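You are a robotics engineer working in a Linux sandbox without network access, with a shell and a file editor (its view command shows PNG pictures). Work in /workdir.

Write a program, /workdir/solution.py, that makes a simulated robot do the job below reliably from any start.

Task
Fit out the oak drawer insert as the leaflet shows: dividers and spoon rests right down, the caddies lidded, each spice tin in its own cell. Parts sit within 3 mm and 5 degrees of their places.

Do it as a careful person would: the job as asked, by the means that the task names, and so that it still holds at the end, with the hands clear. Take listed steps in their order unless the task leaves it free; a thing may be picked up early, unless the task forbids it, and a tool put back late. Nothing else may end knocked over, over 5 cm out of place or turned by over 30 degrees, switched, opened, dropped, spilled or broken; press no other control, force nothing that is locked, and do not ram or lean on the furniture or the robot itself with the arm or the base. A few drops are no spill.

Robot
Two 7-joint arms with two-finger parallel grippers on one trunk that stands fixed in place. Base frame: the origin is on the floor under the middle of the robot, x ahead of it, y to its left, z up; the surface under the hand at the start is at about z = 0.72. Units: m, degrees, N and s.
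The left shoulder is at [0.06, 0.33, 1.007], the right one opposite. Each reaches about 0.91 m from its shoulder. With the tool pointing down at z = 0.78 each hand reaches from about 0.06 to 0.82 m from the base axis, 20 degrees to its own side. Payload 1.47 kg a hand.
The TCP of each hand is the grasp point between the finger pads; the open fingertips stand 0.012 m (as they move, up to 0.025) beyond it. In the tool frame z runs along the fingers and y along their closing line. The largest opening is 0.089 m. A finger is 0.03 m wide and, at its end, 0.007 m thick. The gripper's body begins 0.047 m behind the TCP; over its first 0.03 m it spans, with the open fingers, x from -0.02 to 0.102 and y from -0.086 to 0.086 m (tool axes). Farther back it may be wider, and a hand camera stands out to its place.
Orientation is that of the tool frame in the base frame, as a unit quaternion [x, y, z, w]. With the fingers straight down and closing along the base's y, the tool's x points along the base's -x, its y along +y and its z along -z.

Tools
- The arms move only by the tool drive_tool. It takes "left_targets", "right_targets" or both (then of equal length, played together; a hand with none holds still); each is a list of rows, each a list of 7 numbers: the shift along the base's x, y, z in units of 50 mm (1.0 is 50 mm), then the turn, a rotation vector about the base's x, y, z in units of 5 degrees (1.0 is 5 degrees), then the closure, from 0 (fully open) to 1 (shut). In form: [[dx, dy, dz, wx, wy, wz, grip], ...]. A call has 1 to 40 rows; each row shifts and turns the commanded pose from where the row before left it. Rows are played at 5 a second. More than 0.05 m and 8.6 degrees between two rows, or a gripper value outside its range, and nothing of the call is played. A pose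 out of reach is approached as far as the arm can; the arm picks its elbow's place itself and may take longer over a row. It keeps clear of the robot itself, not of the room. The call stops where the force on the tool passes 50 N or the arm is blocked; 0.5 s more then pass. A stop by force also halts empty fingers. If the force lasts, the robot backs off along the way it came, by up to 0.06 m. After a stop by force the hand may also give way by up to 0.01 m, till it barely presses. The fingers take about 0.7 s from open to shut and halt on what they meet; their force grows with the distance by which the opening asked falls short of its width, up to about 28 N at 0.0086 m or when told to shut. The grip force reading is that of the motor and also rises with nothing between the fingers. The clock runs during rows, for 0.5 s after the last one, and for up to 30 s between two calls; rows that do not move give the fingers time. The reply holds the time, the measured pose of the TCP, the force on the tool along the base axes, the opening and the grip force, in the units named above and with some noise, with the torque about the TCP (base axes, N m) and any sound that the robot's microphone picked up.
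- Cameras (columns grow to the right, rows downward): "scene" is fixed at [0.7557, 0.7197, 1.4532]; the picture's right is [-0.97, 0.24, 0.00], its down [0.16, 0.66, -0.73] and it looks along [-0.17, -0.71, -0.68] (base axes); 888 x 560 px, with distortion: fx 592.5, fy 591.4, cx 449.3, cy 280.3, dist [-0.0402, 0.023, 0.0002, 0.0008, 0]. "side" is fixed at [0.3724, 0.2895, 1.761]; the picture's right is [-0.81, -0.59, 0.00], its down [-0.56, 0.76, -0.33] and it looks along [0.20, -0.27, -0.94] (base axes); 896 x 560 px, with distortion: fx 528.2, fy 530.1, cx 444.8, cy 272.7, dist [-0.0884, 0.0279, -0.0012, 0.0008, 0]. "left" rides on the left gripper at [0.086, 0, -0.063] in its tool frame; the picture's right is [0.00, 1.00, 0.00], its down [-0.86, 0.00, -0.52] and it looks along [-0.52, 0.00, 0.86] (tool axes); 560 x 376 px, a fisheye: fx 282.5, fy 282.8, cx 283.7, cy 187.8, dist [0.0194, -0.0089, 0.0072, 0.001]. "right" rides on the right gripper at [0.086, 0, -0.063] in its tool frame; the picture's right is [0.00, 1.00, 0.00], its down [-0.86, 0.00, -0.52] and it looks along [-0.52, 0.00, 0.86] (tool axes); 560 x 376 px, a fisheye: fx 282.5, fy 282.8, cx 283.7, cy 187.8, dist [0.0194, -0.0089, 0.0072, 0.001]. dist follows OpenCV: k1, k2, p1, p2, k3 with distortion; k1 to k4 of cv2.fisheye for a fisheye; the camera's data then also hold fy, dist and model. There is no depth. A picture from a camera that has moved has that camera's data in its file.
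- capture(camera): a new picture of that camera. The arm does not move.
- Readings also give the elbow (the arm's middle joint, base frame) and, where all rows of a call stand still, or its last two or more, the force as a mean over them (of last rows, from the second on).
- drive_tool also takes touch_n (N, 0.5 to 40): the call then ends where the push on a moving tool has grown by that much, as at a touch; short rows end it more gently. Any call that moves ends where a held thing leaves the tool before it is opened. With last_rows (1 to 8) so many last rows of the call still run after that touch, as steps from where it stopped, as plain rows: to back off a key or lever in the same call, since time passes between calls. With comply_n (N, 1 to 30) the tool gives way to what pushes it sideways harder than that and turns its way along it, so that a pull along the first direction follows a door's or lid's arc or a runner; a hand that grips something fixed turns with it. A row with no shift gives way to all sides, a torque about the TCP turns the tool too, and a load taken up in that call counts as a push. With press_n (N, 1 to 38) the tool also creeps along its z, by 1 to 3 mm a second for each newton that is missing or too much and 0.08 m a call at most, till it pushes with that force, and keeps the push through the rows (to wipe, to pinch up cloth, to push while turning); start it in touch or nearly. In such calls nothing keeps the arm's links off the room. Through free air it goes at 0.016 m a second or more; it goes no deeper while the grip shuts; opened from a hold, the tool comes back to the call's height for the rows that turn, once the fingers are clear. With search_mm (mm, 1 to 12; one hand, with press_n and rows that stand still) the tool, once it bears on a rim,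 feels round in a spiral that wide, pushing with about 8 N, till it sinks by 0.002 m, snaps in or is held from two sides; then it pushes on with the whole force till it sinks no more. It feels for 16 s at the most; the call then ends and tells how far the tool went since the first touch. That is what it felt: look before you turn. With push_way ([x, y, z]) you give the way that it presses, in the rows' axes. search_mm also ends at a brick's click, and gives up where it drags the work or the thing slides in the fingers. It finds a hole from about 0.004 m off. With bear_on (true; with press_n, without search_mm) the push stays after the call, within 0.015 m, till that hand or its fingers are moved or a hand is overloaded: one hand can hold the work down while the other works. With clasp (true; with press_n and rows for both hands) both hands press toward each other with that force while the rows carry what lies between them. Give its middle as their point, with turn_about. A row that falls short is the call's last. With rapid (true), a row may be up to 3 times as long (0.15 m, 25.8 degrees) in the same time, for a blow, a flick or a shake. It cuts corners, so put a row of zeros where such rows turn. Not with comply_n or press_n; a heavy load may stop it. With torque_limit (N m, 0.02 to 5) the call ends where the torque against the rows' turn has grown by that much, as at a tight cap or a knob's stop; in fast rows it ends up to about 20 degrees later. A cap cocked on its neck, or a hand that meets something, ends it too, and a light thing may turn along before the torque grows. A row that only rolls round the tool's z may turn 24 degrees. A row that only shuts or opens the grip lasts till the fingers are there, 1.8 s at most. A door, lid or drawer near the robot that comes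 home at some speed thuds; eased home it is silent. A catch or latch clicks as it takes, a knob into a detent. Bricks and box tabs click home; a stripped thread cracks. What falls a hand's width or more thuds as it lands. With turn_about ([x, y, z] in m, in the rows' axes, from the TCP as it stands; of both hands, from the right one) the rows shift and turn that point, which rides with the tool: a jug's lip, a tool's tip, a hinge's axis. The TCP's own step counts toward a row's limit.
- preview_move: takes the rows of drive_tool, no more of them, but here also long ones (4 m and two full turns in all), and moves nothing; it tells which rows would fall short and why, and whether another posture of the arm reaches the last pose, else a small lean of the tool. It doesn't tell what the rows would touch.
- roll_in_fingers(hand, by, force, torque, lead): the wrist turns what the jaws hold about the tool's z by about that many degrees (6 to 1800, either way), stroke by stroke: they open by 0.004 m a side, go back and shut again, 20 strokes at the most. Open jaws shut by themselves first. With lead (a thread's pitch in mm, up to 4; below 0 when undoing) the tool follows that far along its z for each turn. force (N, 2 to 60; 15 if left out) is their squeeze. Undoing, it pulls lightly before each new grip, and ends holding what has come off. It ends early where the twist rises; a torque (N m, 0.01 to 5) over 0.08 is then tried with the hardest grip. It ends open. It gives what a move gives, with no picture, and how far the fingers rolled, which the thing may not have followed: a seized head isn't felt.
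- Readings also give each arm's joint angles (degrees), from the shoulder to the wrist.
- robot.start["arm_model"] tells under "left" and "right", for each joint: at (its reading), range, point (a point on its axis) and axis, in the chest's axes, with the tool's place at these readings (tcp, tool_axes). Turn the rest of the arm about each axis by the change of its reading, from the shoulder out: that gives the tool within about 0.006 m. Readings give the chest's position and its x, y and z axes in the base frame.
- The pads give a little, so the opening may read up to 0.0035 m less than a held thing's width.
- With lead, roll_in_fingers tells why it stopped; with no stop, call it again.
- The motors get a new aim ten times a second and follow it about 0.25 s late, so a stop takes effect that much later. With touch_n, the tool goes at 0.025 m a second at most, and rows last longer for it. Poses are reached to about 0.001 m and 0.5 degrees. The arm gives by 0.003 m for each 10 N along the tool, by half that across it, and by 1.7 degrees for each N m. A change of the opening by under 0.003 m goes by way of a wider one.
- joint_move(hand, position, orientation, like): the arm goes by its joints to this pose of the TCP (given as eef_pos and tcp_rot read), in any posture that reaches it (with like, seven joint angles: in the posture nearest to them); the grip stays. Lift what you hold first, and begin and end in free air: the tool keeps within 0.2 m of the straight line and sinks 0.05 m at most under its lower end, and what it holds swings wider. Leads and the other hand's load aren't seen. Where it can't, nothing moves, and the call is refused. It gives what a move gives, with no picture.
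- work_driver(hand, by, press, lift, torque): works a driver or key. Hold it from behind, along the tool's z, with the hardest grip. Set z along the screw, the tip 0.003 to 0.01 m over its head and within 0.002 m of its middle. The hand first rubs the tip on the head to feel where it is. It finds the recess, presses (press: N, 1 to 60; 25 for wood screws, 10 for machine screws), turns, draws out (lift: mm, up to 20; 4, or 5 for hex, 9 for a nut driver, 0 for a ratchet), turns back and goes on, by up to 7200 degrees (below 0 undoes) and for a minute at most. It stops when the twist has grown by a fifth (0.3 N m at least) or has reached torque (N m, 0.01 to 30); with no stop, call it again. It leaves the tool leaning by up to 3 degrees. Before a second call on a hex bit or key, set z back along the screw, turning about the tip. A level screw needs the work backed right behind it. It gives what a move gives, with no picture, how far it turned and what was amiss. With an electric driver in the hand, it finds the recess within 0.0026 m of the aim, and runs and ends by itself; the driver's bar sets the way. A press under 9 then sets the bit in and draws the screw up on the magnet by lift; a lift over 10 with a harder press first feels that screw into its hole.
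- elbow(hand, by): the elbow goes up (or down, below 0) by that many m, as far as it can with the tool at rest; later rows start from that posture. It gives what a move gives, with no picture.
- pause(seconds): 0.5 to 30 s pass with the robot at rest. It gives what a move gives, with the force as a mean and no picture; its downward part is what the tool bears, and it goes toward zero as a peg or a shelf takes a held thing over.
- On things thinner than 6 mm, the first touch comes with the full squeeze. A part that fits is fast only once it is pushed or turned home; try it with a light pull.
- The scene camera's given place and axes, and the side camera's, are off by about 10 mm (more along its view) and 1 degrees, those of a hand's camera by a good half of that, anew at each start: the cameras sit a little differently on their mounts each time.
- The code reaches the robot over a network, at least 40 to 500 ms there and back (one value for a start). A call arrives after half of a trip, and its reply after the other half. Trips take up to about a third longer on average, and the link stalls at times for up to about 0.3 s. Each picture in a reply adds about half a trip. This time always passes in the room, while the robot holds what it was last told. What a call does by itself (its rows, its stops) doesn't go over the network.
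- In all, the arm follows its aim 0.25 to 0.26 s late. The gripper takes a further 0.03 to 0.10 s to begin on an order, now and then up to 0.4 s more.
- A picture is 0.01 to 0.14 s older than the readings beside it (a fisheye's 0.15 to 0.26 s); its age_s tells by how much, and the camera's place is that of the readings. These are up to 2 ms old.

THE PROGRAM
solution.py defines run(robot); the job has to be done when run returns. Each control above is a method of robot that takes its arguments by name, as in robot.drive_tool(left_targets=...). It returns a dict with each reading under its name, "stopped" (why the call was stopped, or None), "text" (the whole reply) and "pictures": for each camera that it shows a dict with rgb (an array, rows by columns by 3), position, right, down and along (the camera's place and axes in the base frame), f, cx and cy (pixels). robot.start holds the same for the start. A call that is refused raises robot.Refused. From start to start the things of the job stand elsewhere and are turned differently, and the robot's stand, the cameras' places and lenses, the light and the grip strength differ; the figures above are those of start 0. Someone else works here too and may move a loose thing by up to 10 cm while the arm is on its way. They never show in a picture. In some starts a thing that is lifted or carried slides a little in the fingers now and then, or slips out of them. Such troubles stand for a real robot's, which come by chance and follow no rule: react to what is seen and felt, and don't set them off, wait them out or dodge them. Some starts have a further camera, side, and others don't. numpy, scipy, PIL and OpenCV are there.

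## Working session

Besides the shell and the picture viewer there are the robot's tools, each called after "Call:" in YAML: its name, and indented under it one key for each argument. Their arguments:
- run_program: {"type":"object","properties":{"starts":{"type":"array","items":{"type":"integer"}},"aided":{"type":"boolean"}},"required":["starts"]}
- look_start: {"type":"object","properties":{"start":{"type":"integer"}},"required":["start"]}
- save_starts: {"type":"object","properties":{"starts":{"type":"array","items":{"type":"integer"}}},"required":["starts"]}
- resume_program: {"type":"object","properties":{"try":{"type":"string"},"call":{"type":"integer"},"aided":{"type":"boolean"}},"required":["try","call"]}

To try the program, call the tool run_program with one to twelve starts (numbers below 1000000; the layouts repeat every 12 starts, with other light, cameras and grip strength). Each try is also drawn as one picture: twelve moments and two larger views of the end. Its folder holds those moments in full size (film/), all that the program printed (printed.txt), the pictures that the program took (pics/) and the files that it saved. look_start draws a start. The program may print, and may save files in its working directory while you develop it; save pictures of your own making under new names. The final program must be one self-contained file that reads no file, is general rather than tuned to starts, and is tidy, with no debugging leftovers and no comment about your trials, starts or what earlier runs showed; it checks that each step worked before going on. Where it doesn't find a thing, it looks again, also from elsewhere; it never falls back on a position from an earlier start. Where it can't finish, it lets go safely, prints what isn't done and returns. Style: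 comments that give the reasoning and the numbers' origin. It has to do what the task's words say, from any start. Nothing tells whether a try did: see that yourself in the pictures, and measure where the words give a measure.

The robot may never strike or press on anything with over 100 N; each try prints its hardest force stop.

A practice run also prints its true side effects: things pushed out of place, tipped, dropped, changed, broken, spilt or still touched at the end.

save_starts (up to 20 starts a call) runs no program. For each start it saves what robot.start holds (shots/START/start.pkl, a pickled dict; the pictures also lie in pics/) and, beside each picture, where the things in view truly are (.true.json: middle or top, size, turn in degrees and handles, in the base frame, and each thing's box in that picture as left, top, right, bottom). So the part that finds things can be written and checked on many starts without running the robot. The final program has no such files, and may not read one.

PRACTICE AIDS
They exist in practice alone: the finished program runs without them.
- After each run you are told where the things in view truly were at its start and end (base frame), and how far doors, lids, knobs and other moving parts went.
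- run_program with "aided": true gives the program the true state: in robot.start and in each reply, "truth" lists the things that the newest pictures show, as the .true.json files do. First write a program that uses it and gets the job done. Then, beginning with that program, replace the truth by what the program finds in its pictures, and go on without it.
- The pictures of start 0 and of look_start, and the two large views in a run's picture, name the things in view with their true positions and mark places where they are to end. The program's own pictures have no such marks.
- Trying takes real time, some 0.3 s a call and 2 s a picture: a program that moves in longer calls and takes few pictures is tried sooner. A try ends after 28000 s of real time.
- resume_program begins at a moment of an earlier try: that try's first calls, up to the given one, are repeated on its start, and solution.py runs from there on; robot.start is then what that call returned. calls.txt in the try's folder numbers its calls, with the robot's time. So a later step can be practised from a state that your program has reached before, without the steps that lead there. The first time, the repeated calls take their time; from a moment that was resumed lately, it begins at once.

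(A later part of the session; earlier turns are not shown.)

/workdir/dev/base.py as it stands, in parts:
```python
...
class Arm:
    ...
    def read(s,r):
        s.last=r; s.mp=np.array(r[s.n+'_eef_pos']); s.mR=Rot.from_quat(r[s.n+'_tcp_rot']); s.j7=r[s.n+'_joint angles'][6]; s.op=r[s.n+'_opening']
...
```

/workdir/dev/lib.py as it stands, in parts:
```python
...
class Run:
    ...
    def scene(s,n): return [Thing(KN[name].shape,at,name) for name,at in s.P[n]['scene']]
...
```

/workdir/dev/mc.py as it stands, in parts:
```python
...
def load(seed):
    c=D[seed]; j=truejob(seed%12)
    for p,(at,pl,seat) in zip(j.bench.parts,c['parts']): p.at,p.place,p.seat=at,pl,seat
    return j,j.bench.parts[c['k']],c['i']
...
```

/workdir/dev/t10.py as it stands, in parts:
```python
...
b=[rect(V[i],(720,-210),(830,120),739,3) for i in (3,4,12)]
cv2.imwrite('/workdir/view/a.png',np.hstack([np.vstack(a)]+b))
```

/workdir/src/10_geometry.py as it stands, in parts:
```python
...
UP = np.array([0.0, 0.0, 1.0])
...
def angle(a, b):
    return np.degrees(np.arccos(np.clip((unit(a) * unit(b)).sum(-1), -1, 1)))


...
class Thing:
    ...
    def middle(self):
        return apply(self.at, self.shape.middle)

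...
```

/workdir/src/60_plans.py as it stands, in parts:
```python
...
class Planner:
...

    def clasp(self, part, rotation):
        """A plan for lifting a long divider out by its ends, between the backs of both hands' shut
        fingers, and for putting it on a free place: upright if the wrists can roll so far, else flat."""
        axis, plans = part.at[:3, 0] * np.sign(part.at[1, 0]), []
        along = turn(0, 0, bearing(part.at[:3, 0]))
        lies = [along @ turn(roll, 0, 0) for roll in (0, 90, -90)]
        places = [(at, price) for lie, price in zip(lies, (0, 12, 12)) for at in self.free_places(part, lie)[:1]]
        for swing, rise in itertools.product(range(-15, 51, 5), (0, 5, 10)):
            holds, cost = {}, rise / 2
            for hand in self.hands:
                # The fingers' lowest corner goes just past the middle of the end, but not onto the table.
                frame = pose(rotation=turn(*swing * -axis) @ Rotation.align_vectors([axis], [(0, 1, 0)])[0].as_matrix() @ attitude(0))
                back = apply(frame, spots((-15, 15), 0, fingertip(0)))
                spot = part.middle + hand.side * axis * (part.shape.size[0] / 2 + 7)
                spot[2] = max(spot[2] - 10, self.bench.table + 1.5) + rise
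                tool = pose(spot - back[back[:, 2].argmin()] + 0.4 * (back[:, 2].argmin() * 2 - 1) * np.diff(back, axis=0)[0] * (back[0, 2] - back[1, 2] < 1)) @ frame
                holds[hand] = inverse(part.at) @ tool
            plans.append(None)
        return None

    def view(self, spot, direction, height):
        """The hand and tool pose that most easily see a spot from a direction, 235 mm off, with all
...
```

```bash
cd /workdir; cat src/30_vision.py
```

```text
# ================================================================ seeing

def ramp(value, zero, one):
    return np.clip((value - zero) / (one - zero), 0, 1)


def likeness(rgb):
    """How much each white-balanced colour looks like each stuff, from 0 to 1 (last axis).

    Hue hardly changes with the light: red 4, walnut 19, oak 31, yellow 43, green 121 degrees.
    Oak and yellow both drift up a few degrees with brightness, and so does their border.
    """
    hsv = cv2.cvtColor(rgb.reshape(1, -1, 3), cv2.COLOR_RGB2HSV).reshape(rgb.shape)
    hue, saturation, value = (hsv[..., 0] + 60) % 360 - 60, hsv[..., 1], hsv[..., 2]
    tinted = ramp(saturation, 0.14, 0.3)
    murky = ramp(value, 22, 10)                 # too dark to have a hue
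    brown = tinted * ramp(hue, -15, -3)
    pale = ramp(hue, 22.5, 26)
    golden = ramp(hue - 0.025 * value, 32, 35)
    red = brown * ramp(hue, 13, 9) * ramp(value, 50, 75)
    grey = np.maximum(1 - tinted, murky)
    return np.stack([grey, brown * pale * (1 - golden),
                     np.maximum((brown * (1 - pale) - red) * ramp(value, 160, 125), murky), red,
                     ramp(saturation, 0.1, 0.22) * ramp(hue, 70, 95) * ramp(hue, 180, 155),
                     tinted * ramp(hue - 0.025 * value, 28, 33) * ramp(hue, 65, 55) * ramp(value, 45, 70),
                     np.maximum(grey * ramp(value, 135, 95), ramp(value, 50, 35)), np.maximum(grey, 0.6), grey], -1)


def camera_pose(picture):
    axes = np.array([picture[key] for key in ("right", "down", "along")]).T
    return pose(1000 * np.array(picture["position"]), Rotation.from_matrix(axes).as_matrix())


class View:
    """One picture of a hand's fisheye camera. Its mount is the hand's, which calibrate() refines."""

    def __init__(self, picture, hand):
        self.given, self.hand = camera_pose(picture), hand
        self.focal = np.array([picture["f"], picture["fy"]])
        self.centre = np.array([picture["cx"], picture["cy"]])
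        self.bend = [*np.array(picture["dist"])[::-1], 1]
        self.fingers = Thing(Shape(finger_solids(hand.opening, margin=1.5)), hand.at)
        rgb = cv2.GaussianBlur(np.asarray(picture["rgb"], np.float32), (0, 0), 0.6)
        # The table top and the fingers are grey: they give the white balance.
        some = rgb[::4, ::4].reshape(-1, 3)
        greys = some[(np.ptp(some, axis=1) < 0.22 * some.max(1)) & (np.abs(some.max(1) - 105) < 65)]
        if len(greys) > 300:
            hand.white = np.median(greys / greys.mean(1, keepdims=True), 0)
        self.rgb = rgb / np.float32(hand.white)

    @property
    def frame(self):
        return self.given @ self.hand.mount_error

    def project(self, points):
        local = apply(inverse(self.frame), points)
        off_axis = np.hypot(local[..., 0], local[..., 1]) + 1e-9
        theta = np.arctan2(off_axis, local[..., 2])
        scale = theta * np.polyval(self.bend, theta ** 2) / off_axis
        return local[..., :2] * scale[..., None] * self.focal + self.centre

    def rays(self, pixels):
        flat = (pixels - self.centre) / self.focal
        theta = bent = np.linalg.norm(flat, axis=-1, keepdims=True)
        for _ in range(4):
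            theta = bent / np.polyval(self.bend, theta ** 2)
        return np.concatenate([unit(flat) * np.sin(theta), np.cos(theta)], -1) @ self.frame[:3, :3].T

    def covers(self, pixels):
        """Inside the picture and inside the lens's image circle, which cuts off the corners."""
        return (((pixels > 5) & (pixels < np.array(self.rgb.shape[1::-1]) - 6)).all(-1)
                & (np.linalg.norm((pixels - self.centre) / self.focal, axis=-1) < 1.08))

    def colours(self, pixels):
        return cv2.remap(self.rgb, np.float32(pixels), None, cv2.INTER_LINEAR, borderMode=cv2.BORDER_REPLICATE)


class Edges:
    """Where a thing's edges should show in a view, and where the picture has such edges near by.

    offsets and quality hold, for each visible edge point, the picture's steps along the edge's
    normal (pixels) and how well the colours on their two sides agree with the model.
    """

    def __init__(self, view, thing, scene, reach):
        self.view = view
        self.predict(thing, [thing, view.fingers] + [t for t in scene if t is not thing and t.at is not None])
        if len(self.points):
            self.measure(int(np.clip(max(reach, 1.3) * np.median(np.linalg.norm(self.gain, axis=1)), 3, 45)))

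    def predict(self, thing, scene):
        view, shape, rotation = self.view, thing.shape, thing.at[:3, :3]
        eye = view.frame[:3, 3]
        points = apply(thing.at, shape.points)
        facing = np.einsum("nfk,nk->nf", shape.normals @ rotation.T, unit(eye - points))
        # A face seen at under 3 degrees blurs its two edges into one.
        sharp = (facing > 0).any(1) & ~((facing > 0) & (facing < 0.05)).any(1)
        shown = np.where(shape.smooth, facing.prod(1) < 0, sharp) & view.covers(view.project(points))
        if not thing.held:              # its foot is lost in its own shadow
            shown &= points[:, 2] > points[:, 2].min() + 0.5
        points, tangents, own = points[shown], shape.tangents[shown] @ rotation.T, shape.edge_stuff[shown]
        pixels = view.project(points)
        motion = (view.project(points[:, None] + 0.01 * np.eye(3)) - pixels[:, None]) / 0.01
        along = np.einsum("nk,nkp->np", tangents, motion)
        across = unit(along[:, ::-1] * [1, -1])
        probes = pixels + np.array([-1.5, 0, 1.5])[:, None, None] * across
        depth, stuff = (a.reshape(3, -1) for a in cast(scene, eye, view.rays(probes.reshape(-1, 2))))
        behind = np.linalg.norm(points - eye, axis=1) - depth
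        hidden = (behind[::2] > 6).any(0) & ~shape.smooth[shown] | (behind[1] > np.where(shape.smooth[shown], 4, 0.7))
        keep = (~hidden & (stuff[::2] == own).any(0)
                & (np.linalg.norm(along, axis=1) > 0.2 * np.linalg.norm(motion, axis=(1, 2))))
        self.points, self.pixels, self.across, self.own = points[keep], pixels[keep], across[keep], own[keep]
        self.sides = stuff[::2, keep]
        self.gain = np.einsum("nkp,np->nk", motion[keep], self.across)     # pixels per mm
        scale = np.linalg.norm(self.gain, axis=1)
        # Bevels and the calibration leave 0.5 mm of doubt, which close up is more than a pixel.
        self.slack = np.hypot(0.8, 0.5 * scale)
        # Edges within one stuff show by shading alone, and far ones run together: both count for less.
        self.weight = np.where(self.sides[0] != self.sides[1], 1.0, 0.4) * np.minimum(scale / 1.2, 1) ** 2

    def measure(self, reach):
        steps = np.arange(-reach - 2, reach + 2.1, 0.5)
        line = self.pixels[:, None] + steps[:, None] * self.across[:, None]
        along = self.across[:, None, ::-1] * [1, -1]
        rgb = sum(self.view.colours(line + s * along) for s in (-1, 0, 1)) / 3
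        change = np.linalg.norm(rgb[:, 2:] - rgb[:, :-2], axis=2)
        before, peak, after = change[:, 2:-4], change[:, 3:-3], change[:, 4:-2]
        self.offsets = steps[4:-4] + 0.25 * (before - after) / np.minimum(before + after - 2 * peak, -1e-6)
        # The grain is some 2 grey levels, and shading changes by about 3 percent in a pixel.
        contrast = peak / (2.5 + 0.03 * np.linalg.norm(rgb[:, 4:-4], axis=2))
        self.quality = ramp(contrast, 0.5, 2.0) * ((peak >= before) & (peak > after))
        looks, rows = likeness(rgb), np.arange(len(rgb))
        for stuff, part in zip(self.sides, (slice(None, -8), slice(8, None))):
            # Something that isn't modelled may lie behind the thing: only its own colour is a must.
            doubt = np.where(stuff == self.own, 0.0, 0.35)[:, None]
            self.quality *= doubt + (1 - doubt) * looks[rows, part, stuff]
        self.offsets[self.quality == 0] = 1e3

    def motion(self, pivot):
        """Pixels along each normal for a shift (mm) and a turn about the pivot (degrees)."""
        return np.hstack([self.gain, np.radians(np.cross(self.points - pivot, self.gain))])

    def match(self, expected, blur):
        """For each point the best step near where it is expected, and how good that is."""
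        merit = self.quality * np.exp(-0.5 * ((self.offsets - expected[:, None]) / (blur * self.slack[:, None])) ** 2)
        best = np.arange(len(merit)), merit.argmax(1)
        return self.offsets[best], merit[best]


def edges_of(thing, views, scene, reach):
    return [e for e in (Edges(view, thing, scene, reach) for view in views) if len(e.points) >= 8]


def align(edges, motions, doubt, offset, blurs):
    """The step that brings model edges onto picture edges: least squares, with outliers weighted
    down ever more tightly. doubt (one sigma) holds offset + step near zero where nothing shows."""
    step, prior = np.zeros(len(doubt)), np.diag(np.asarray(doubt, float) ** -2)
    for blur in blurs:
        matrix, vector = prior.copy(), -prior @ offset
        for e, motion in zip(edges, motions):
            found, merit = e.match(motion @ step, blur)
            weighted = motion.T * (merit * e.weight / max(blur, 1) / e.slack ** 2)
            matrix += weighted @ motion
            vector += weighted @ found
        step = np.linalg.solve(matrix, vector)
    return step


def coarse_step(edges, motions, limits):
    """The best step on a grid within +-limits, for the up to three freedoms with a limit."""
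    grid = np.array(list(itertools.product(*(np.linspace(-m, m, 15) if m else [0] for m in limits))), np.float32)
    score = np.zeros(len(grid))
    for e, motion in zip(edges, motions):
        rows = np.arange(0, len(motion), 1 + len(motion) * len(edges) // 700)
        slack = max(1.0, np.median(np.abs(motion) @ limits) / 14)       # half a grid cell, in pixels
        quality = ndimage.gaussian_filter1d(
            ndimage.maximum_filter1d(e.quality[rows], int(2 * slack) + 1), slack) * e.weight[rows, None]
        column = np.rint(2 * grid @ np.float32(motion[rows].T) + quality.shape[1] // 2).astype(int)
        score += np.pad(quality, ((0, 0), (1, 1)))[np.arange(len(rows)), np.clip(column + 1, 0, quality.shape[1] + 1)].sum(1)
    return grid[score.argmax()].astype(float)


def support(thing, views, scene):
    """The share of the thing's visible edges that the pictures bear out, and how many there are."""
    edges = edges_of(thing, views, scene, 0)
    total = sum(e.weight.sum() for e in edges)
    return sum(e.match(np.zeros(len(e.points)), 1.3)[1] @ e.weight for e in edges) / (total + 5), total


def fit(thing, views, scene, doubt, search=None, axes=np.eye(3)):
    """Move a thing's pose onto its edges in the views, and return its support there.

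    doubt and search give shifts and turns along the columns of axes: how uncertain the present
    pose is, and how far to try on a grid as well. Parallel edges make for false fits, so one from
    the grid has to be clearly better than the one near by.
    """
    basis, start, results = np.kron(np.eye(2), axes), thing.at, []

    def look(reach):
        edges = edges_of(thing, views, scene, reach)
        return edges, [e.motion(thing.middle) @ basis for e in edges]

    for wide in (False, True) if search else (False,):
        thing.at, moved = start, np.zeros(6)
        if wide:
            reach = max(search[:3]) * 1.4 + np.radians(max(search[3:])) * thing.shape.size.max() / 2
            thing.at = nudged(thing.at, basis @ coarse_step(*look(reach), np.array(search)), thing.middle)
        for reach, blurs in ((3, (3, 2, 1.5, 1)), (0, (1.5, 1, 0.8, 0.8))):
            step = align(*look(reach), doubt, moved, blurs)
            thing.at, moved = nudged(thing.at, basis @ step, thing.middle), moved + step
        results.append((support(thing, views, scene)[0], thing.at))
    score, thing.at = results[-1] if results[-1][0] > results[0][0] + 0.08 else results[0]
    return score


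def calibrate(insert, views, scene, hands):
    """Fit the insert's pose, height included, together with each camera's error on its mount
    (some 5 mm and 0.6 degrees). Views with the hand turned and tilted tell the two apart."""
    doubt = [10, 10, 10, 0.001, 0.001, 10] + [5, 5, 10, 0.6, 0.6, 0.6] * len(hands)
    moved = np.zeros(len(doubt))
    for reach, blurs in ((12, (8, 8, 6, 6, 4, 4)), (6, (4, 3, 3, 2, 2)), (3, (2, 1.5, 1, 1)), (0, (1, 0.8, 0.8))):
        edges, motions = edges_of(insert, views, scene, reach), []
        for e in edges:
            frame = e.view.frame
            own = -e.motion(frame[:3, 3]) @ np.kron(np.eye(2), frame[:3, :3])
            motions.append(np.hstack([e.motion(insert.middle)] + [own * (e.view.hand is h) for h in hands]))
        step = align(edges, motions, doubt, moved, blurs)
        moved += step
        insert.at = nudged(insert.at, step[:6], insert.middle)
        for hand, change in zip(hands, step[6:].reshape(-1, 6)):
            hand.mount_error = hand.mount_error @ pose(change[:3], turn(*change[3:]))
    return support(insert, views, scene)[0]


PITCH, LAYER, BEARINGS = 2.5, 5.0, 12   # plan views: mm to a pixel, mm between them, edge directions


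def plan_edges(views, grid, height, stuff, scene):
    """Edges of one stuff on a level plane, as a mean over views: those that truly lie at that
    height fall on one another, all others are smeared by parallax. Each is a vector at twice its
    normal's bearing, of length 1 where it is clear, so that crossing edges and grain cancel out."""
    points = np.dstack([grid, np.full(grid.shape[:2], height)])
    total, count = np.zeros(grid.shape, np.float32), np.full(grid.shape[:2], 0.5, np.float32)
    for view in views:
        sight = points[::3, ::3] - view.frame[:3, 3]
        clear = (-unit(sight)[..., 2] > 0.55) & view.covers(view.project(points[::3, ::3]))
        depth, _ = cast([view.fingers] + scene, view.frame[:3, 3], unit(sight[clear]))
        clear[clear] = depth > np.linalg.norm(sight[clear], axis=1) + 3
        if not clear.any():
            continue
        window = ndimage.find_objects(clear.astype(int))[0]
        patch = tuple(slice(3 * s.start, 3 * s.stop) for s in window)
        rgb = view.colours(view.project(points[patch]))
        clear = np.kron(clear[window], np.ones((3, 3), np.float32))[:len(rgb), :rgb.shape[1]]
        near_stuff = cv2.dilate(cv2.blur(likeness(rgb)[..., stuff], (2, 2)), np.ones((3, 3)))
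        dx, dy = (cv2.Sobel(rgb, cv2.CV_32F, *order, scale=1 / 8) for order in ((1, 0), (0, 1)))
        xx, yy, xy = (dx * dx).sum(2), (dy * dy).sum(2), (dx * dy).sum(2)
        grain = 3 + 0.05 * np.linalg.norm(rgb, axis=2)
        total[patch] += np.dstack([xx - yy, 2 * xy]) * (near_stuff * clear / (xx + yy + grain ** 2))[..., None]
        count[patch] += clear
    return cv2.GaussianBlur(total / count[..., None], (0, 0), 0.7)


def edges_from_above(kind, lie):
    """A pose with the part turned by lie, centred, and its lowest point at 0; and up to 70 points of
    the edges in its main stuff that show from above and run about level, with their bearings."""
    shape = kind.shape
    at = pose([*-(lie @ shape.middle)[:2], -(shape.points @ lie[2]).min()], lie)
    points, tangents, rising = apply(at, shape.points), shape.tangents @ lie.T, shape.normals @ lie[2]
    sky = 1e5 * UP
    depth, _ = cast([Thing(shape, at)], sky, unit(points - sky))
    shown = (np.where(shape.smooth, rising.prod(1) < 1e-9, rising.max(1) > 0.1) & (shape.edge_stuff == kind.stuff)
             & (np.abs(tangents[:, 2]) < 0.75) & (depth > np.linalg.norm(points - sky, axis=1) - 5))
    some = np.random.default_rng(0).permutation(np.flatnonzero(shown))[:70]
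    return at, points[some], bearing(tangents[some])


def proposals(kind, lies, level, rises, views, area, scene):
    """Likely poses of a part, best first. Each lie is tried at every yaw, at every place in the
    area, and on a level as well as up to rises layers above it."""
    outlines = [o for o in (edges_from_above(kind, lie) for lie in lies) if len(o[1]) >= 10]
    radius = max(np.linalg.norm(points[:, :2], axis=1).max() for _, points, _ in outlines)
    margin = int(radius / PITCH) + 2
    columns, rows = (np.diff(area, axis=0)[0] / PITCH).astype(int)
    grid = area[0] + PITCH * np.stack(np.meshgrid(*(np.arange(-margin, n + margin) for n in (columns, rows))), -1)
    layers = {int(k) + rise for _, points, _ in outlines for k in np.rint(points[:, 2] / LAYER) for rise in range(rises + 1)}
    evidence = np.zeros((BEARINGS, max(layers) + 1, *grid.shape[:2]), np.int16)
    doubled = 2 * np.pi * np.arange(BEARINGS) / BEARINGS
    for k in layers:
        seen = plan_edges(views, grid, level + LAYER * k, kind.stuff, scene)
        evidence[:, k] = -200 * np.einsum("rcv,vb->brc", seen, [np.cos(doubled), np.sin(doubled)])
    found = []
    for at, points, bearings in outlines:
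        # A step of the yaw moves the far end by 6 mm.
        for yaw in spread(0, kind.period if abs(at[2, 2]) > 0.999 else 360, min(10, 340 / radius)):
            cells = np.rint(points @ turn(0, 0, yaw).T / (PITCH, PITCH, LAYER)).astype(int) + (margin, margin, 0)
            score = np.zeros((rises + 1, rows, columns), np.int16)
            for (x, y, z), b in zip(cells, np.rint((bearings + yaw) * BEARINGS / 180).astype(int) % BEARINGS):
                score += evidence[b, z:z + rises + 1, y:y + rows, x:x + columns]
            for _ in range(3):
                z, y, x = np.unravel_index(score.argmax(), score.shape)
                place = (*(area[0] + PITCH * np.array([x, y])), level + LAYER * z)
                found.append((score[z, y, x] / (len(cells) + 10), pose(place, turn(0, 0, yaw)) @ at))
                score[:, max(0, y - 6):y + 7, max(0, x - 6):x + 7] = -9999
    log("proposals", kind.name, len(found) // 3)  #D
    return [at for _, at in sorted(found, key=lambda proposal: -proposal[0])]
```

```bash
cd /workdir/dev; cat drop.py mc.py m1.py; cat sub.py; cat lib.py; cat t6.py; cat score.py; cat ../lg ../raw
```

```text
"""My own drop model (MuJoCo, from the measured shapes): plausible poses of fallen parts."""
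from lib import *
import mujoco
def geoms(shape,extra=''):
    return ''.join(f'<geom type="{"cylinder" if r else "box"}" pos="{c[0]/1e3} {c[1]/1e3} {c[2]/1e3}" size="{(f"{h[0]/1e3} {h[2]/1e3}" if r else f"{h[0]/1e3} {h[1]/1e3} {h[2]/1e3}")}" {extra}/>' for r,c,h in zip(shape.round,shape.centres,shape.halves))
def pq(T): return T[:3,3]/1e3, Rotation.from_matrix(T[:3,:3]).as_quat()[[3,0,1,2]]
def attr(T): p,q=pq(T); return f'pos="{p[0]} {p[1]} {p[2]}" quat="{q[0]} {q[1]} {q[2]} {q[3]}"'
def simulate(b,part,vel=None,push=None,T=2.0):
    free=[part]+[p for p in b.parts if p is not part and p.place is None and p.at is not None and part.distance(apply(p.at,p.shape.corners),999.).min()<90 and p.kind not in (LONG,CROSS)]
    x='<mujoco><option timestep="0.001" cone="elliptic"/><default><geom friction="0.5 0.002 0.0004" condim="6" density="550" solref="0.004 0.6"/></default><worldbody>'
    x+=f'<geom type="box" pos="0.6 0 0.67" size="0.38 0.9 0.05"/><geom type="box" pos="0.6 -0.64 0.9" size="1 0.05 0.3"/>'
    for t in free: x+=f'<body {attr(t.at)}><freejoint/>{geoms(t.shape)}</body>'
    for t in b.scene(*free): x+=f'<body {attr(t.at)}>{geoms(t.shape)}</body>'
    if push is not None: x+=f'<body mocap="true" {attr(push[0])}>{geoms(Shape(finger_solids(0)))}</body>'
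    m=mujoco.MjModel.from_xml_string(x+'</worldbody></mujoco>'); d=mujoco.MjData(m)
    if vel is not None: d.qvel[:6]=vel
    if push is not None:
        p0=d.mocap_pos[0].copy(); n=int(np.linalg.norm(push[1])/0.04)
        for k in range(n): d.mocap_pos[0]=p0+push[1]/1e3*k/n; mujoco.mj_step(m,d)
        for k in range(500): d.mocap_pos[0,2]+=0.0002; mujoco.mj_step(m,d)
    mujoco.mj_step(m,d,int(T*1000))
    for i,t in enumerate(free):
        q=d.qpos[7*i:7*i+7]; t.at=pose(q[:3]*1e3,Rotation.from_quat(q[[4,5,6,3]]).as_matrix())
def case(seed,step=None):
    rng=np.random.default_rng(seed); n=seed%12; i=int(rng.integers(15)) if step is None else step
    j=truejob(n); b=j.bench
    for k in range(i+1):
        part=min([p for p in b.parts if p.kind is LEAFLET[k].kind and p.place is None],key=lambda p: np.linalg.norm(p.middle[:2]-(300,0)))
        if k<i: part.at=j.target(k); j.accept(part,k)
    place=j.target(i); place=min((place@s for s in part.kind.symmetries),key=lambda T:angle(T[:3,0],part.at[:3,0]))
    h=max(b.top_under(np.vstack(np.linspace(part.corners,apply(place,part.shape.corners),30)),20,part),782)+15
    share=[0,rng.uniform(0,.5),rng.uniform(0,1)][rng.choice(3,p=[.35,.45,.2])]
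    a=raised(part.at,h-part.at[2,3]); e=raised(place,max(h-place[2,3],0))
    part.at=nudged(a,share*difference(e,a),a[:3,3])
    spin=rng.normal(0,2.5,3)*(np.array([1,.1,.1]) if part.kind is LONG else np.array([1,.4,.4]) if part.kind is CROSS else 1)
    simulate(b,part,np.r_[unit(e[:3,3]-a[:3,3])*0.1*(share>0)+rng.normal(0,0.06,3)*[1,1,0],spin])
    return j,part,i,share
if __name__=='__main__':
    out={}
    for seed in range(int(sys.argv[1]),int(sys.argv[2])):
        j,part,i,share=case(seed,seed//12%15); b=j.bench
        out[seed]=dict(i=i,share=share,k=b.parts.index(part),parts=[(p.at,p.place,p.seat) for p in b.parts])
    pickle.dump(out,open(f'drops{sys.argv[1]}.pkl','wb'))
from drop import *
D={}
for f in glob.glob('drops*.pkl'): D.update(pickle.load(open(f,'rb')))
def load(seed):
    c=D[seed]; j=truejob(seed%12)
    for p,(at,pl,seat) in zip(j.bench.parts,c['parts']): p.at,p.place,p.seat=at,pl,seat
    return j,j.bench.parts[c['k']],c['i']
def where(part): return '%s (%.0f %.0f %.0f) tilt %.0f'%(part.name[:6],*part.middle,angle(part.at[:3,2],UP))
from mc import *
for s in sorted(D)[int(sys.argv[1])::2]:
    j,part,i=load(s); P=j.planner; t0=time.time(); tg=j.target(i)
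    if j.accept(part,i): continue
    r='into' if P.into(part,tg) else None
    if not r:
        al=[P.direct(part,at) for at in P.free_places(part,tg[:3,:3])[:1]]; al=cheapest(p for p in al if p and p.cost<18)
        r='alone' if al else 'over' if P.hand_over(part,tg[:3,:3]) else None
    if not r: r='NOMEET' if any(P.options(h,part,part.at,True) for h in j.arms.hands) else 'NOGRIP'
    print(s,r,where(part),'%.0fs'%(time.time()-t0),flush=True)
def sub(f,a,b):
    f='/workdir/src/'+{'g':'10_geometry','k':'20_kit','v':'30_vision','a':'40_arms','b':'50_bench','p':'60_plans','j':'70_job','d':'90_debug','h':'00_head'}[f]+'.py'
    s=open(f).read(); assert s.count(a)==1,(f,s.count(a),a); open(f,'w').write(s.replace(a,b))
import sys,glob,pickle,json,time,os
sys.path.insert(0,'/workdir/dev')
from mont import mont
for _f in sorted(glob.glob('/workdir/src/[1-8]*.py')): exec(compile(open(_f).read(),_f,'exec'))
def loadpic(f):
    p=json.load(open(f[:-4]+'.json')); p['rgb']=cv2.imread(f)[:,:,::-1].copy(); return p
KD={'oak drawer insert':INSERT,'long divider':LONG,'cross divider':CROSS,'spoon rest':REST,'walnut caddy':CADDY,'caddy lid':LID,**{k+' tin':v for k,v in TINS.items()}}
SH={k:v.shape for k,v in KD.items()}; KN={v.name:v for v in KD.values()}
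VERB=[0]
def log(*a):
    if VERB[0]: print(*a)
def log_reply(r): pass
def delta(A, B): return np.r_[A[:3, 3] - B[:3, 3], turn_vector(A[:3, :3] @ B[:3, :3].T)].round(2).tolist()
def truth(n):
    T={}
    for f in glob.glob(f'/workdir/shots/{n%12}/pics/*.true.json'):
        for t in json.load(open(f))['things']: T[(t['name'],tuple(t['centre']))]=t
    return [Thing(SH[t['name']],pose([t['centre'][0]*1e3,t['centre'][1]*1e3,t['foot_top_z'][0]*1e3],turn(0,0,t['yaw'])),t['name']) for t in T.values()]
def survey_files(n): return [x for x in sorted(glob.glob(f'/workdir/runs/007_start{n}/pics/*.png')) if '000_' not in x]
MOUNT=pose([86.4,0,-63.6],Rotation.from_matrix(np.array([[0,1,0],[-.8563,0,-.5165],[-.5165,0,.8563]]).T).as_matrix())
class FakeHand:
    def __init__(s,n): s.name=n; s.opening=88.9; s.mount_error=np.eye(4); s.white=np.ones(3)
def mkview(f,h,opening=88.9):
    p=loadpic(f); h.opening=opening
    h.at=pose(np.array(p['position'])*1e3,Rotation.from_matrix(np.array([p['right'],p['down'],p['along']]).T).as_matrix())@inverse(MOUNT)
    return View(p,h)
def survey(n):
    H={k:FakeHand(k) for k in ('left','right')}
    return H,[mkview(f,H['right' if 'right' in f else 'left']) for f in survey_files(n)]
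def yaw(T): return np.degrees(np.arctan2(T[1,0],T[0,0]))
def show(T): return f"{T[0,3]:.2f} {T[1,3]:.2f} {T[2,3]:.2f} yaw {yaw(T):.2f} tilt {angle(T[:3,2],UP):.1f}"
def overlay(v,things,scene,k=2,gamma=0.7,crop=None):
    im=cv2.resize((np.clip(v.rgb/255,0,1)**gamma*255).astype(np.uint8)[:,:,::-1],None,fx=k,fy=k,interpolation=cv2.INTER_CUBIC); pts=[]
    for t in things:
        for e in edges_of(t,[v],scene,0):
            o,m=e.match(np.zeros(len(e.points)),1.3); pts.append(e.pixels)
            for p,mm in zip(e.pixels,m):
                cv2.circle(im,tuple(np.rint(((p+0.5)*k-0.5)*16).astype(int)),14,(0,255,0) if mm>0.5 else (0,255,255) if mm>0.2 else (255,0,255),-1,cv2.LINE_AA,4)
    if crop and pts:
        c=(np.concatenate(pts).min(0)+np.concatenate(pts).max(0))/2*k
        im=cv2.getRectSubPix(im,(crop,crop),(float(int(c[0])),float(int(c[1]))))
    return im
def calibrated(n):
    H,V=survey(n); T,M=pickle.load(open(f'/workdir/dev/cal{n}.pkl','rb'))
    for h,m in zip(H.values(),M): h.mount_error=m
    return H,V,Thing(INSERT.shape,T,'insert')
np.set_printoptions(suppress=True,linewidth=200,legacy='1.25')
from collections import defaultdict
def edge_stats(acc,thing,views,scene,fold=(1,1,0),blur=2.0):
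    """pool residuals by model edge"""
    sh=thing.shape
    for e in edges_of(thing,views,scene,2):
        o,m=e.match(np.zeros(len(e.points)),blur); loc=apply(inverse(thing.at),e.points); g=e.gain@thing.at[:3,:3]
        from scipy.spatial import cKDTree
        idx=cKDTree(sh.points).query(loc)[1]
        for i,oo,mm,gg in zip(idx,o,m,g):
            if mm<0.3: continue
            p=sh.points[i]; t=sh.tangents[i]; n=sh.normals[i]
            if sh.smooth[i]: key=('sil',round(np.hypot(*p[:2]),1)); row=[gg@unit(n.sum(0)),0]
            elif abs(np.abs(t).max()-1)>1e-9: key=('rim',round(np.hypot(*p[:2]),1),round(p[2],1)); row=[gg@n[0],gg@n[1]]
            else:
                ax=np.abs(t).argmax(); oth=[k for k in range(3) if k!=ax]; sg=np.where(np.array(fold)*(p<0),-1,1)
                key=('xyz'[ax],)+tuple(round(p[k]*sg[k],1) for k in oth); row=[gg[k]*sg[k] for k in oth]
            acc[key].append((*row,oo))
def edge_report(acc,minn=60):
    for key in sorted(acc,key=str):
        a=np.array(acc[key])
        if len(a)<minn: continue
        w=np.ones(len(a))
        for _ in range(5):
            A=a[:,:2]*w[:,None]; x=np.linalg.solve(A.T@a[:,:2]+np.eye(2)*5,A.T@a[:,2]); r=a[:,2]-a[:,:2]@x; w=1/(1+(r/0.5)**2)
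        print(key,len(a),'shift',x.round(2),'mad %.2f'%np.median(np.abs(r)))

class FakeRobot:
    class Refused(Exception): pass
    def __init__(s,n=0): s.start=pickle.load(open(f'/workdir/shots/{n}/start.pkl','rb'))
def truejob(n):
    j=Job(FakeRobot(n)); b=j.bench
    for t in truth(n):
        p=[p for p in [b.insert]+b.parts if p.at is None and p.shape is t.shape][0]; p.at=t.at
    b.note_layout()
    return j
def pics(run):
    out={}
    with open(f'/workdir/runs/{run}/pics.pkl','rb') as f:
        while True:
            try: p=pickle.load(f); out[p['n']]=p
            except EOFError: return out
class Run:
    def __init__(s,run):
        s.run=run; s.P=pics(run); s.H={k:FakeHand(k) for k in ('left','right')}
        s.files=[x for x in sorted(glob.glob(f'/workdir/runs/{run}/pics/*.png'),key=lambda x:int(os.path.basename(x).split('_')[0])) if '/000_' not in x]
        s.ns=list(s.P)
        for p in s.P.values(): s.H[p['hand']].mount_error=p['mount']
    def view(s,n):
        p=s.P[n]; h=s.H[p['hand']]; h.at=p['at']; h.opening=p['opening']
        v=View(loadpic(s.files[s.ns.index(n)]),h); v.tool=p['at']; return v
    def scene(s,n): return [Thing(KN[name].shape,at,name) for name,at in s.P[n]['scene']]
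    def job(s,n):
        j=Job(FakeRobot(0)); b=j.bench; b.table=s.P[n]['table']
        for name,at in s.P[n]['scene']:
            q=[q for q in [b.insert]+b.parts if q.at is None and q.name==name][0]; q.at=at
        b.racks=[Thing(Shape(sol),at,'rack') for at,sol in s.P[n].get('racks',[])]; b.spots=s.P[n].get('spots',[])
        return j
import re
def events(run,pat):
    out=[];kind=None
    for l in open(f'/workdir/runs/{run}/log.txt'):
        m=re.search(r'==== step \d+ (.*)',l)
        if m: kind=m.group(1).strip()
        if pat in l: out.append((int(l.split()[1][1:]),kind,l.strip()))
    return out
def held(R,n,kind):
    v=R.view(n); sc=R.scene(n)
    part=min([t for t in sc if t.name==kind],key=lambda t:np.linalg.norm(t.middle-v.tool[:3,3]))
    return v,sc,part
from lib import *
for n in map(int,sys.argv[1:]):
    j=truejob(n); b=j.bench; out=[]
    for i,(step,kind,seat) in enumerate(LEAFLET):
        part=min([p for p in b.parts if p.kind is kind and p.place is None],key=lambda p: np.linalg.norm(p.middle[:2] - (300, 0)))
        t0=time.time(); pl=j.planner.into(part,j.target(i)); dt=time.time()-t0
        if pl is None: out.append(kind.name[:4]+' NONE'); part.at=j.target(i)
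        else:
            h=list(pl.holds)[-1]; t=part.at@pl.holds[h]
            out.append('%s %s%.0f w%.0f t%.0f z%.0f%s %.0fs'%(kind.name[:2],h.name[0],pl.cost,pl.width,angle(t[:3,2],-UP),kind.shape.high[2]-apply(pl.holds[h],[0,0,fingertip(pl.width)])[2],' x%.0f'%np.hypot(*apply(pl.holds[h],[0,0,fingertip(pl.width)-8])[:2]) if kind is not LONG and np.hypot(*apply(pl.holds[h],[0,0,fingertip(pl.width)-8])[:2])>1 else '',dt)); part.at=pl.place
        j.accept(part,i)
    print(n,'|'.join(out).replace(' 0s',''),flush=True)
from lib import *
import ast
for d in sorted(sum([glob.glob(f'/workdir/runs/{a}*') for a in sys.argv[1:]],[])):
    try: P=pics(os.path.basename(d))
    except Exception: continue
    last={}
    T=None
    for p in P.values():
        if p['truth']:
            for t in p['truth']:
                c=np.array(t['centre'])*1e3
                last.setdefault(t['name'],[]).append((c,t['yaw'],t['tilt']))
    if not last: continue
    c,y,_=last['oak drawer insert'][-1]; I=pose([c[0],c[1],720],turn(0,0,y)); out=[]
    for step,kind,seat in LEAFLET:
        name=[k for k,v in KD.items() if v is kind][0]; m=apply(I@seat,kind.shape.middle)
        near=[e for e in last[name] if np.linalg.norm(e[0]-m)<20]
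        out.append(kind.name[:2]+(' %.1f'%np.linalg.norm(near[-1][0]-m) if near else ' --'))
    print(os.path.basename(d),*out)
#!/bin/bash
# lg RUN START [from-pattern] [width] [to-pattern]: condensed log
f=$(ls -d /workdir/runs/$1_start$2)/log.txt
grep -v 'candidate\|truth\|  >\|settle\|proposals' $f | sed -e 's/array(//g; s/])/]/g; s/stopped in row [0-9]* ([a-z]* hand): //; s/the force on the tool changed by as much as was asked; the commanded pose now lies on the row.s line, as far along as the tool got/touch/; s/ cpu[0-9]*//; s/^ *[0-9.]* //; s/  */ /g; s/, / /g; s/\.0\b//g' | sed -n "/${3:-.}/,/${5:-XXXX}/p" | cut -c1-${4:-150}
#!/bin/bash
# raw RUN START from to hand(l|r|b)
awk -v a=$3 -v b=$4 '{n=substr($2,2)+0; if(n>=a&&n<=b) print}' /workdir/runs/$1_start$2/log.txt | grep -v 'candidate\|settle' | sed -e 's/ cpu[0-9]*//; s/array(//g; s/stopped in row/row/; s/; the commanded.*//; s/the force on the tool changed by as much as was asked/touch/; s/  */ /g' | { if [ "$5" = l ]; then sed 's/ r \[[^j]*j\[[^]]*\]//'; elif [ "$5" = r ]; then sed 's/> l \[[^j]*j\[[^]]*\]/>/'; else cat; fi; } | cut -c1-170
```

```bash
cd /workdir/dev; python3 - <<'E'
import re
f='/workdir/src/60_plans.py'; s=open(f).read()
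a=s.index('    def clasp('); b=s.index('    def view(')
open(f,'w').write(s[:a]+s[b:])
E
cat > m2.py <<'E'
from mc import *
F=[25,26,27,30,32,39,44,46,208,211,214,215,222,0,2,3,8,10,14,17,19,20,21,22,23,181,189,190,193,194,195,196,197,198,200,201,202,150,76]
def draw(j,part,extra=None,k=0.42):
    im=np.full((int(720*k),int(1000*k),3),255,np.uint8)
    def px(p): return np.int32(np.c_[(500-p[:,1])*k,(940-p[:,0])*k]*16)
    for t in sorted(j.bench.scene(),key=lambda t:t is part):
        cv2.polylines(im,[cv2.convexHull(px(t.corners))],True,(0,0,255) if t is part else (0,150,0) if t.name=='rack' else (0,0,0),1,cv2.LINE_AA,4)
    if extra is not None: cv2.polylines(im,[px(np.array(extra))],False,(255,0,0),2,cv2.LINE_AA,4)
    return im
if __name__=='__main__':
    ims=[]
    for s in F:
        j,part,i=load(s); im=draw(j,part,k=0.27); cv2.putText(im,'%d z%.0f t%.0f'%(s,part.middle[2],angle(part.at[:3,2],UP)),(3,185),0,0.45,(0,0,0)); ims.append(im)
    ims+=[ims[0]*0]*(-len(ims)%6)
    cv2.imwrite('/workdir/view/a.png',np.vstack([np.hstack(ims[i:i+6]) for i in range(0,len(ims),6)]))
E
python3 m2.py
```

```text
(no output)
```

View /workdir/view/a.png

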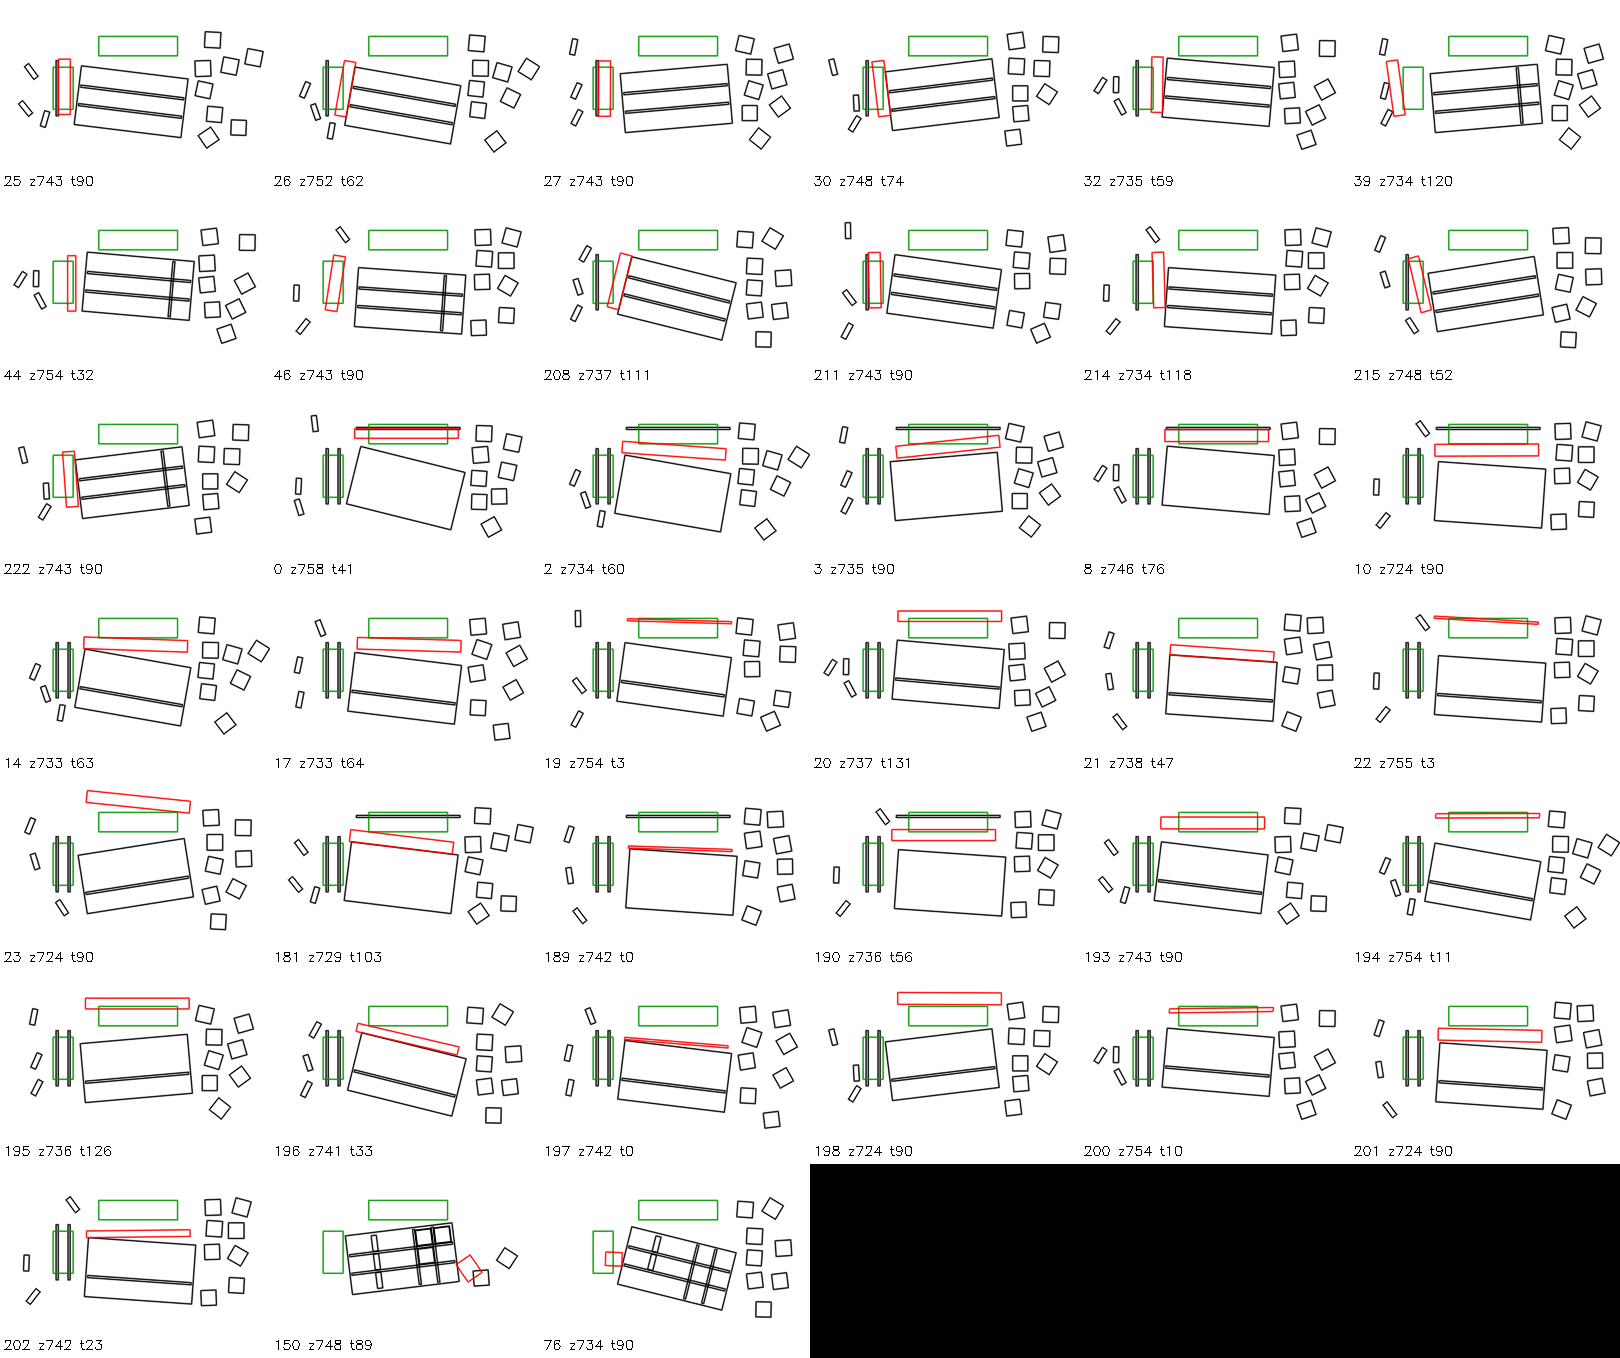

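```bash
cd /workdir; ls shots/3/pics shots/4/pics; python3 - <<'E'
import cv2,numpy as np
ims=[cv2.resize(cv2.imread(f'/workdir/shots/{n}/pics/000_scene.png'),(666,420)) for n in (0,3,7,10)]
cv2.imwrite('/workdir/view/a.png',np.vstack([np.hstack(ims[:2]),np.hstack(ims[2:])]))
E
```

```text
shots/3/pics:
000_left.json
000_left.png
000_left.true.json
000_right.json
000_right.png
000_right.true.json
000_scene.json
000_scene.png
000_scene.true.json
000_side.json
000_side.png
000_side.true.json

shots/4/pics:
000_left.json
000_left.png
000_left.true.json
000_right.json
000_right.png
000_right.true.json
000_scene.json
000_scene.png
000_scene.true.json
000_side.json
000_side.png
000_side.true.json
```

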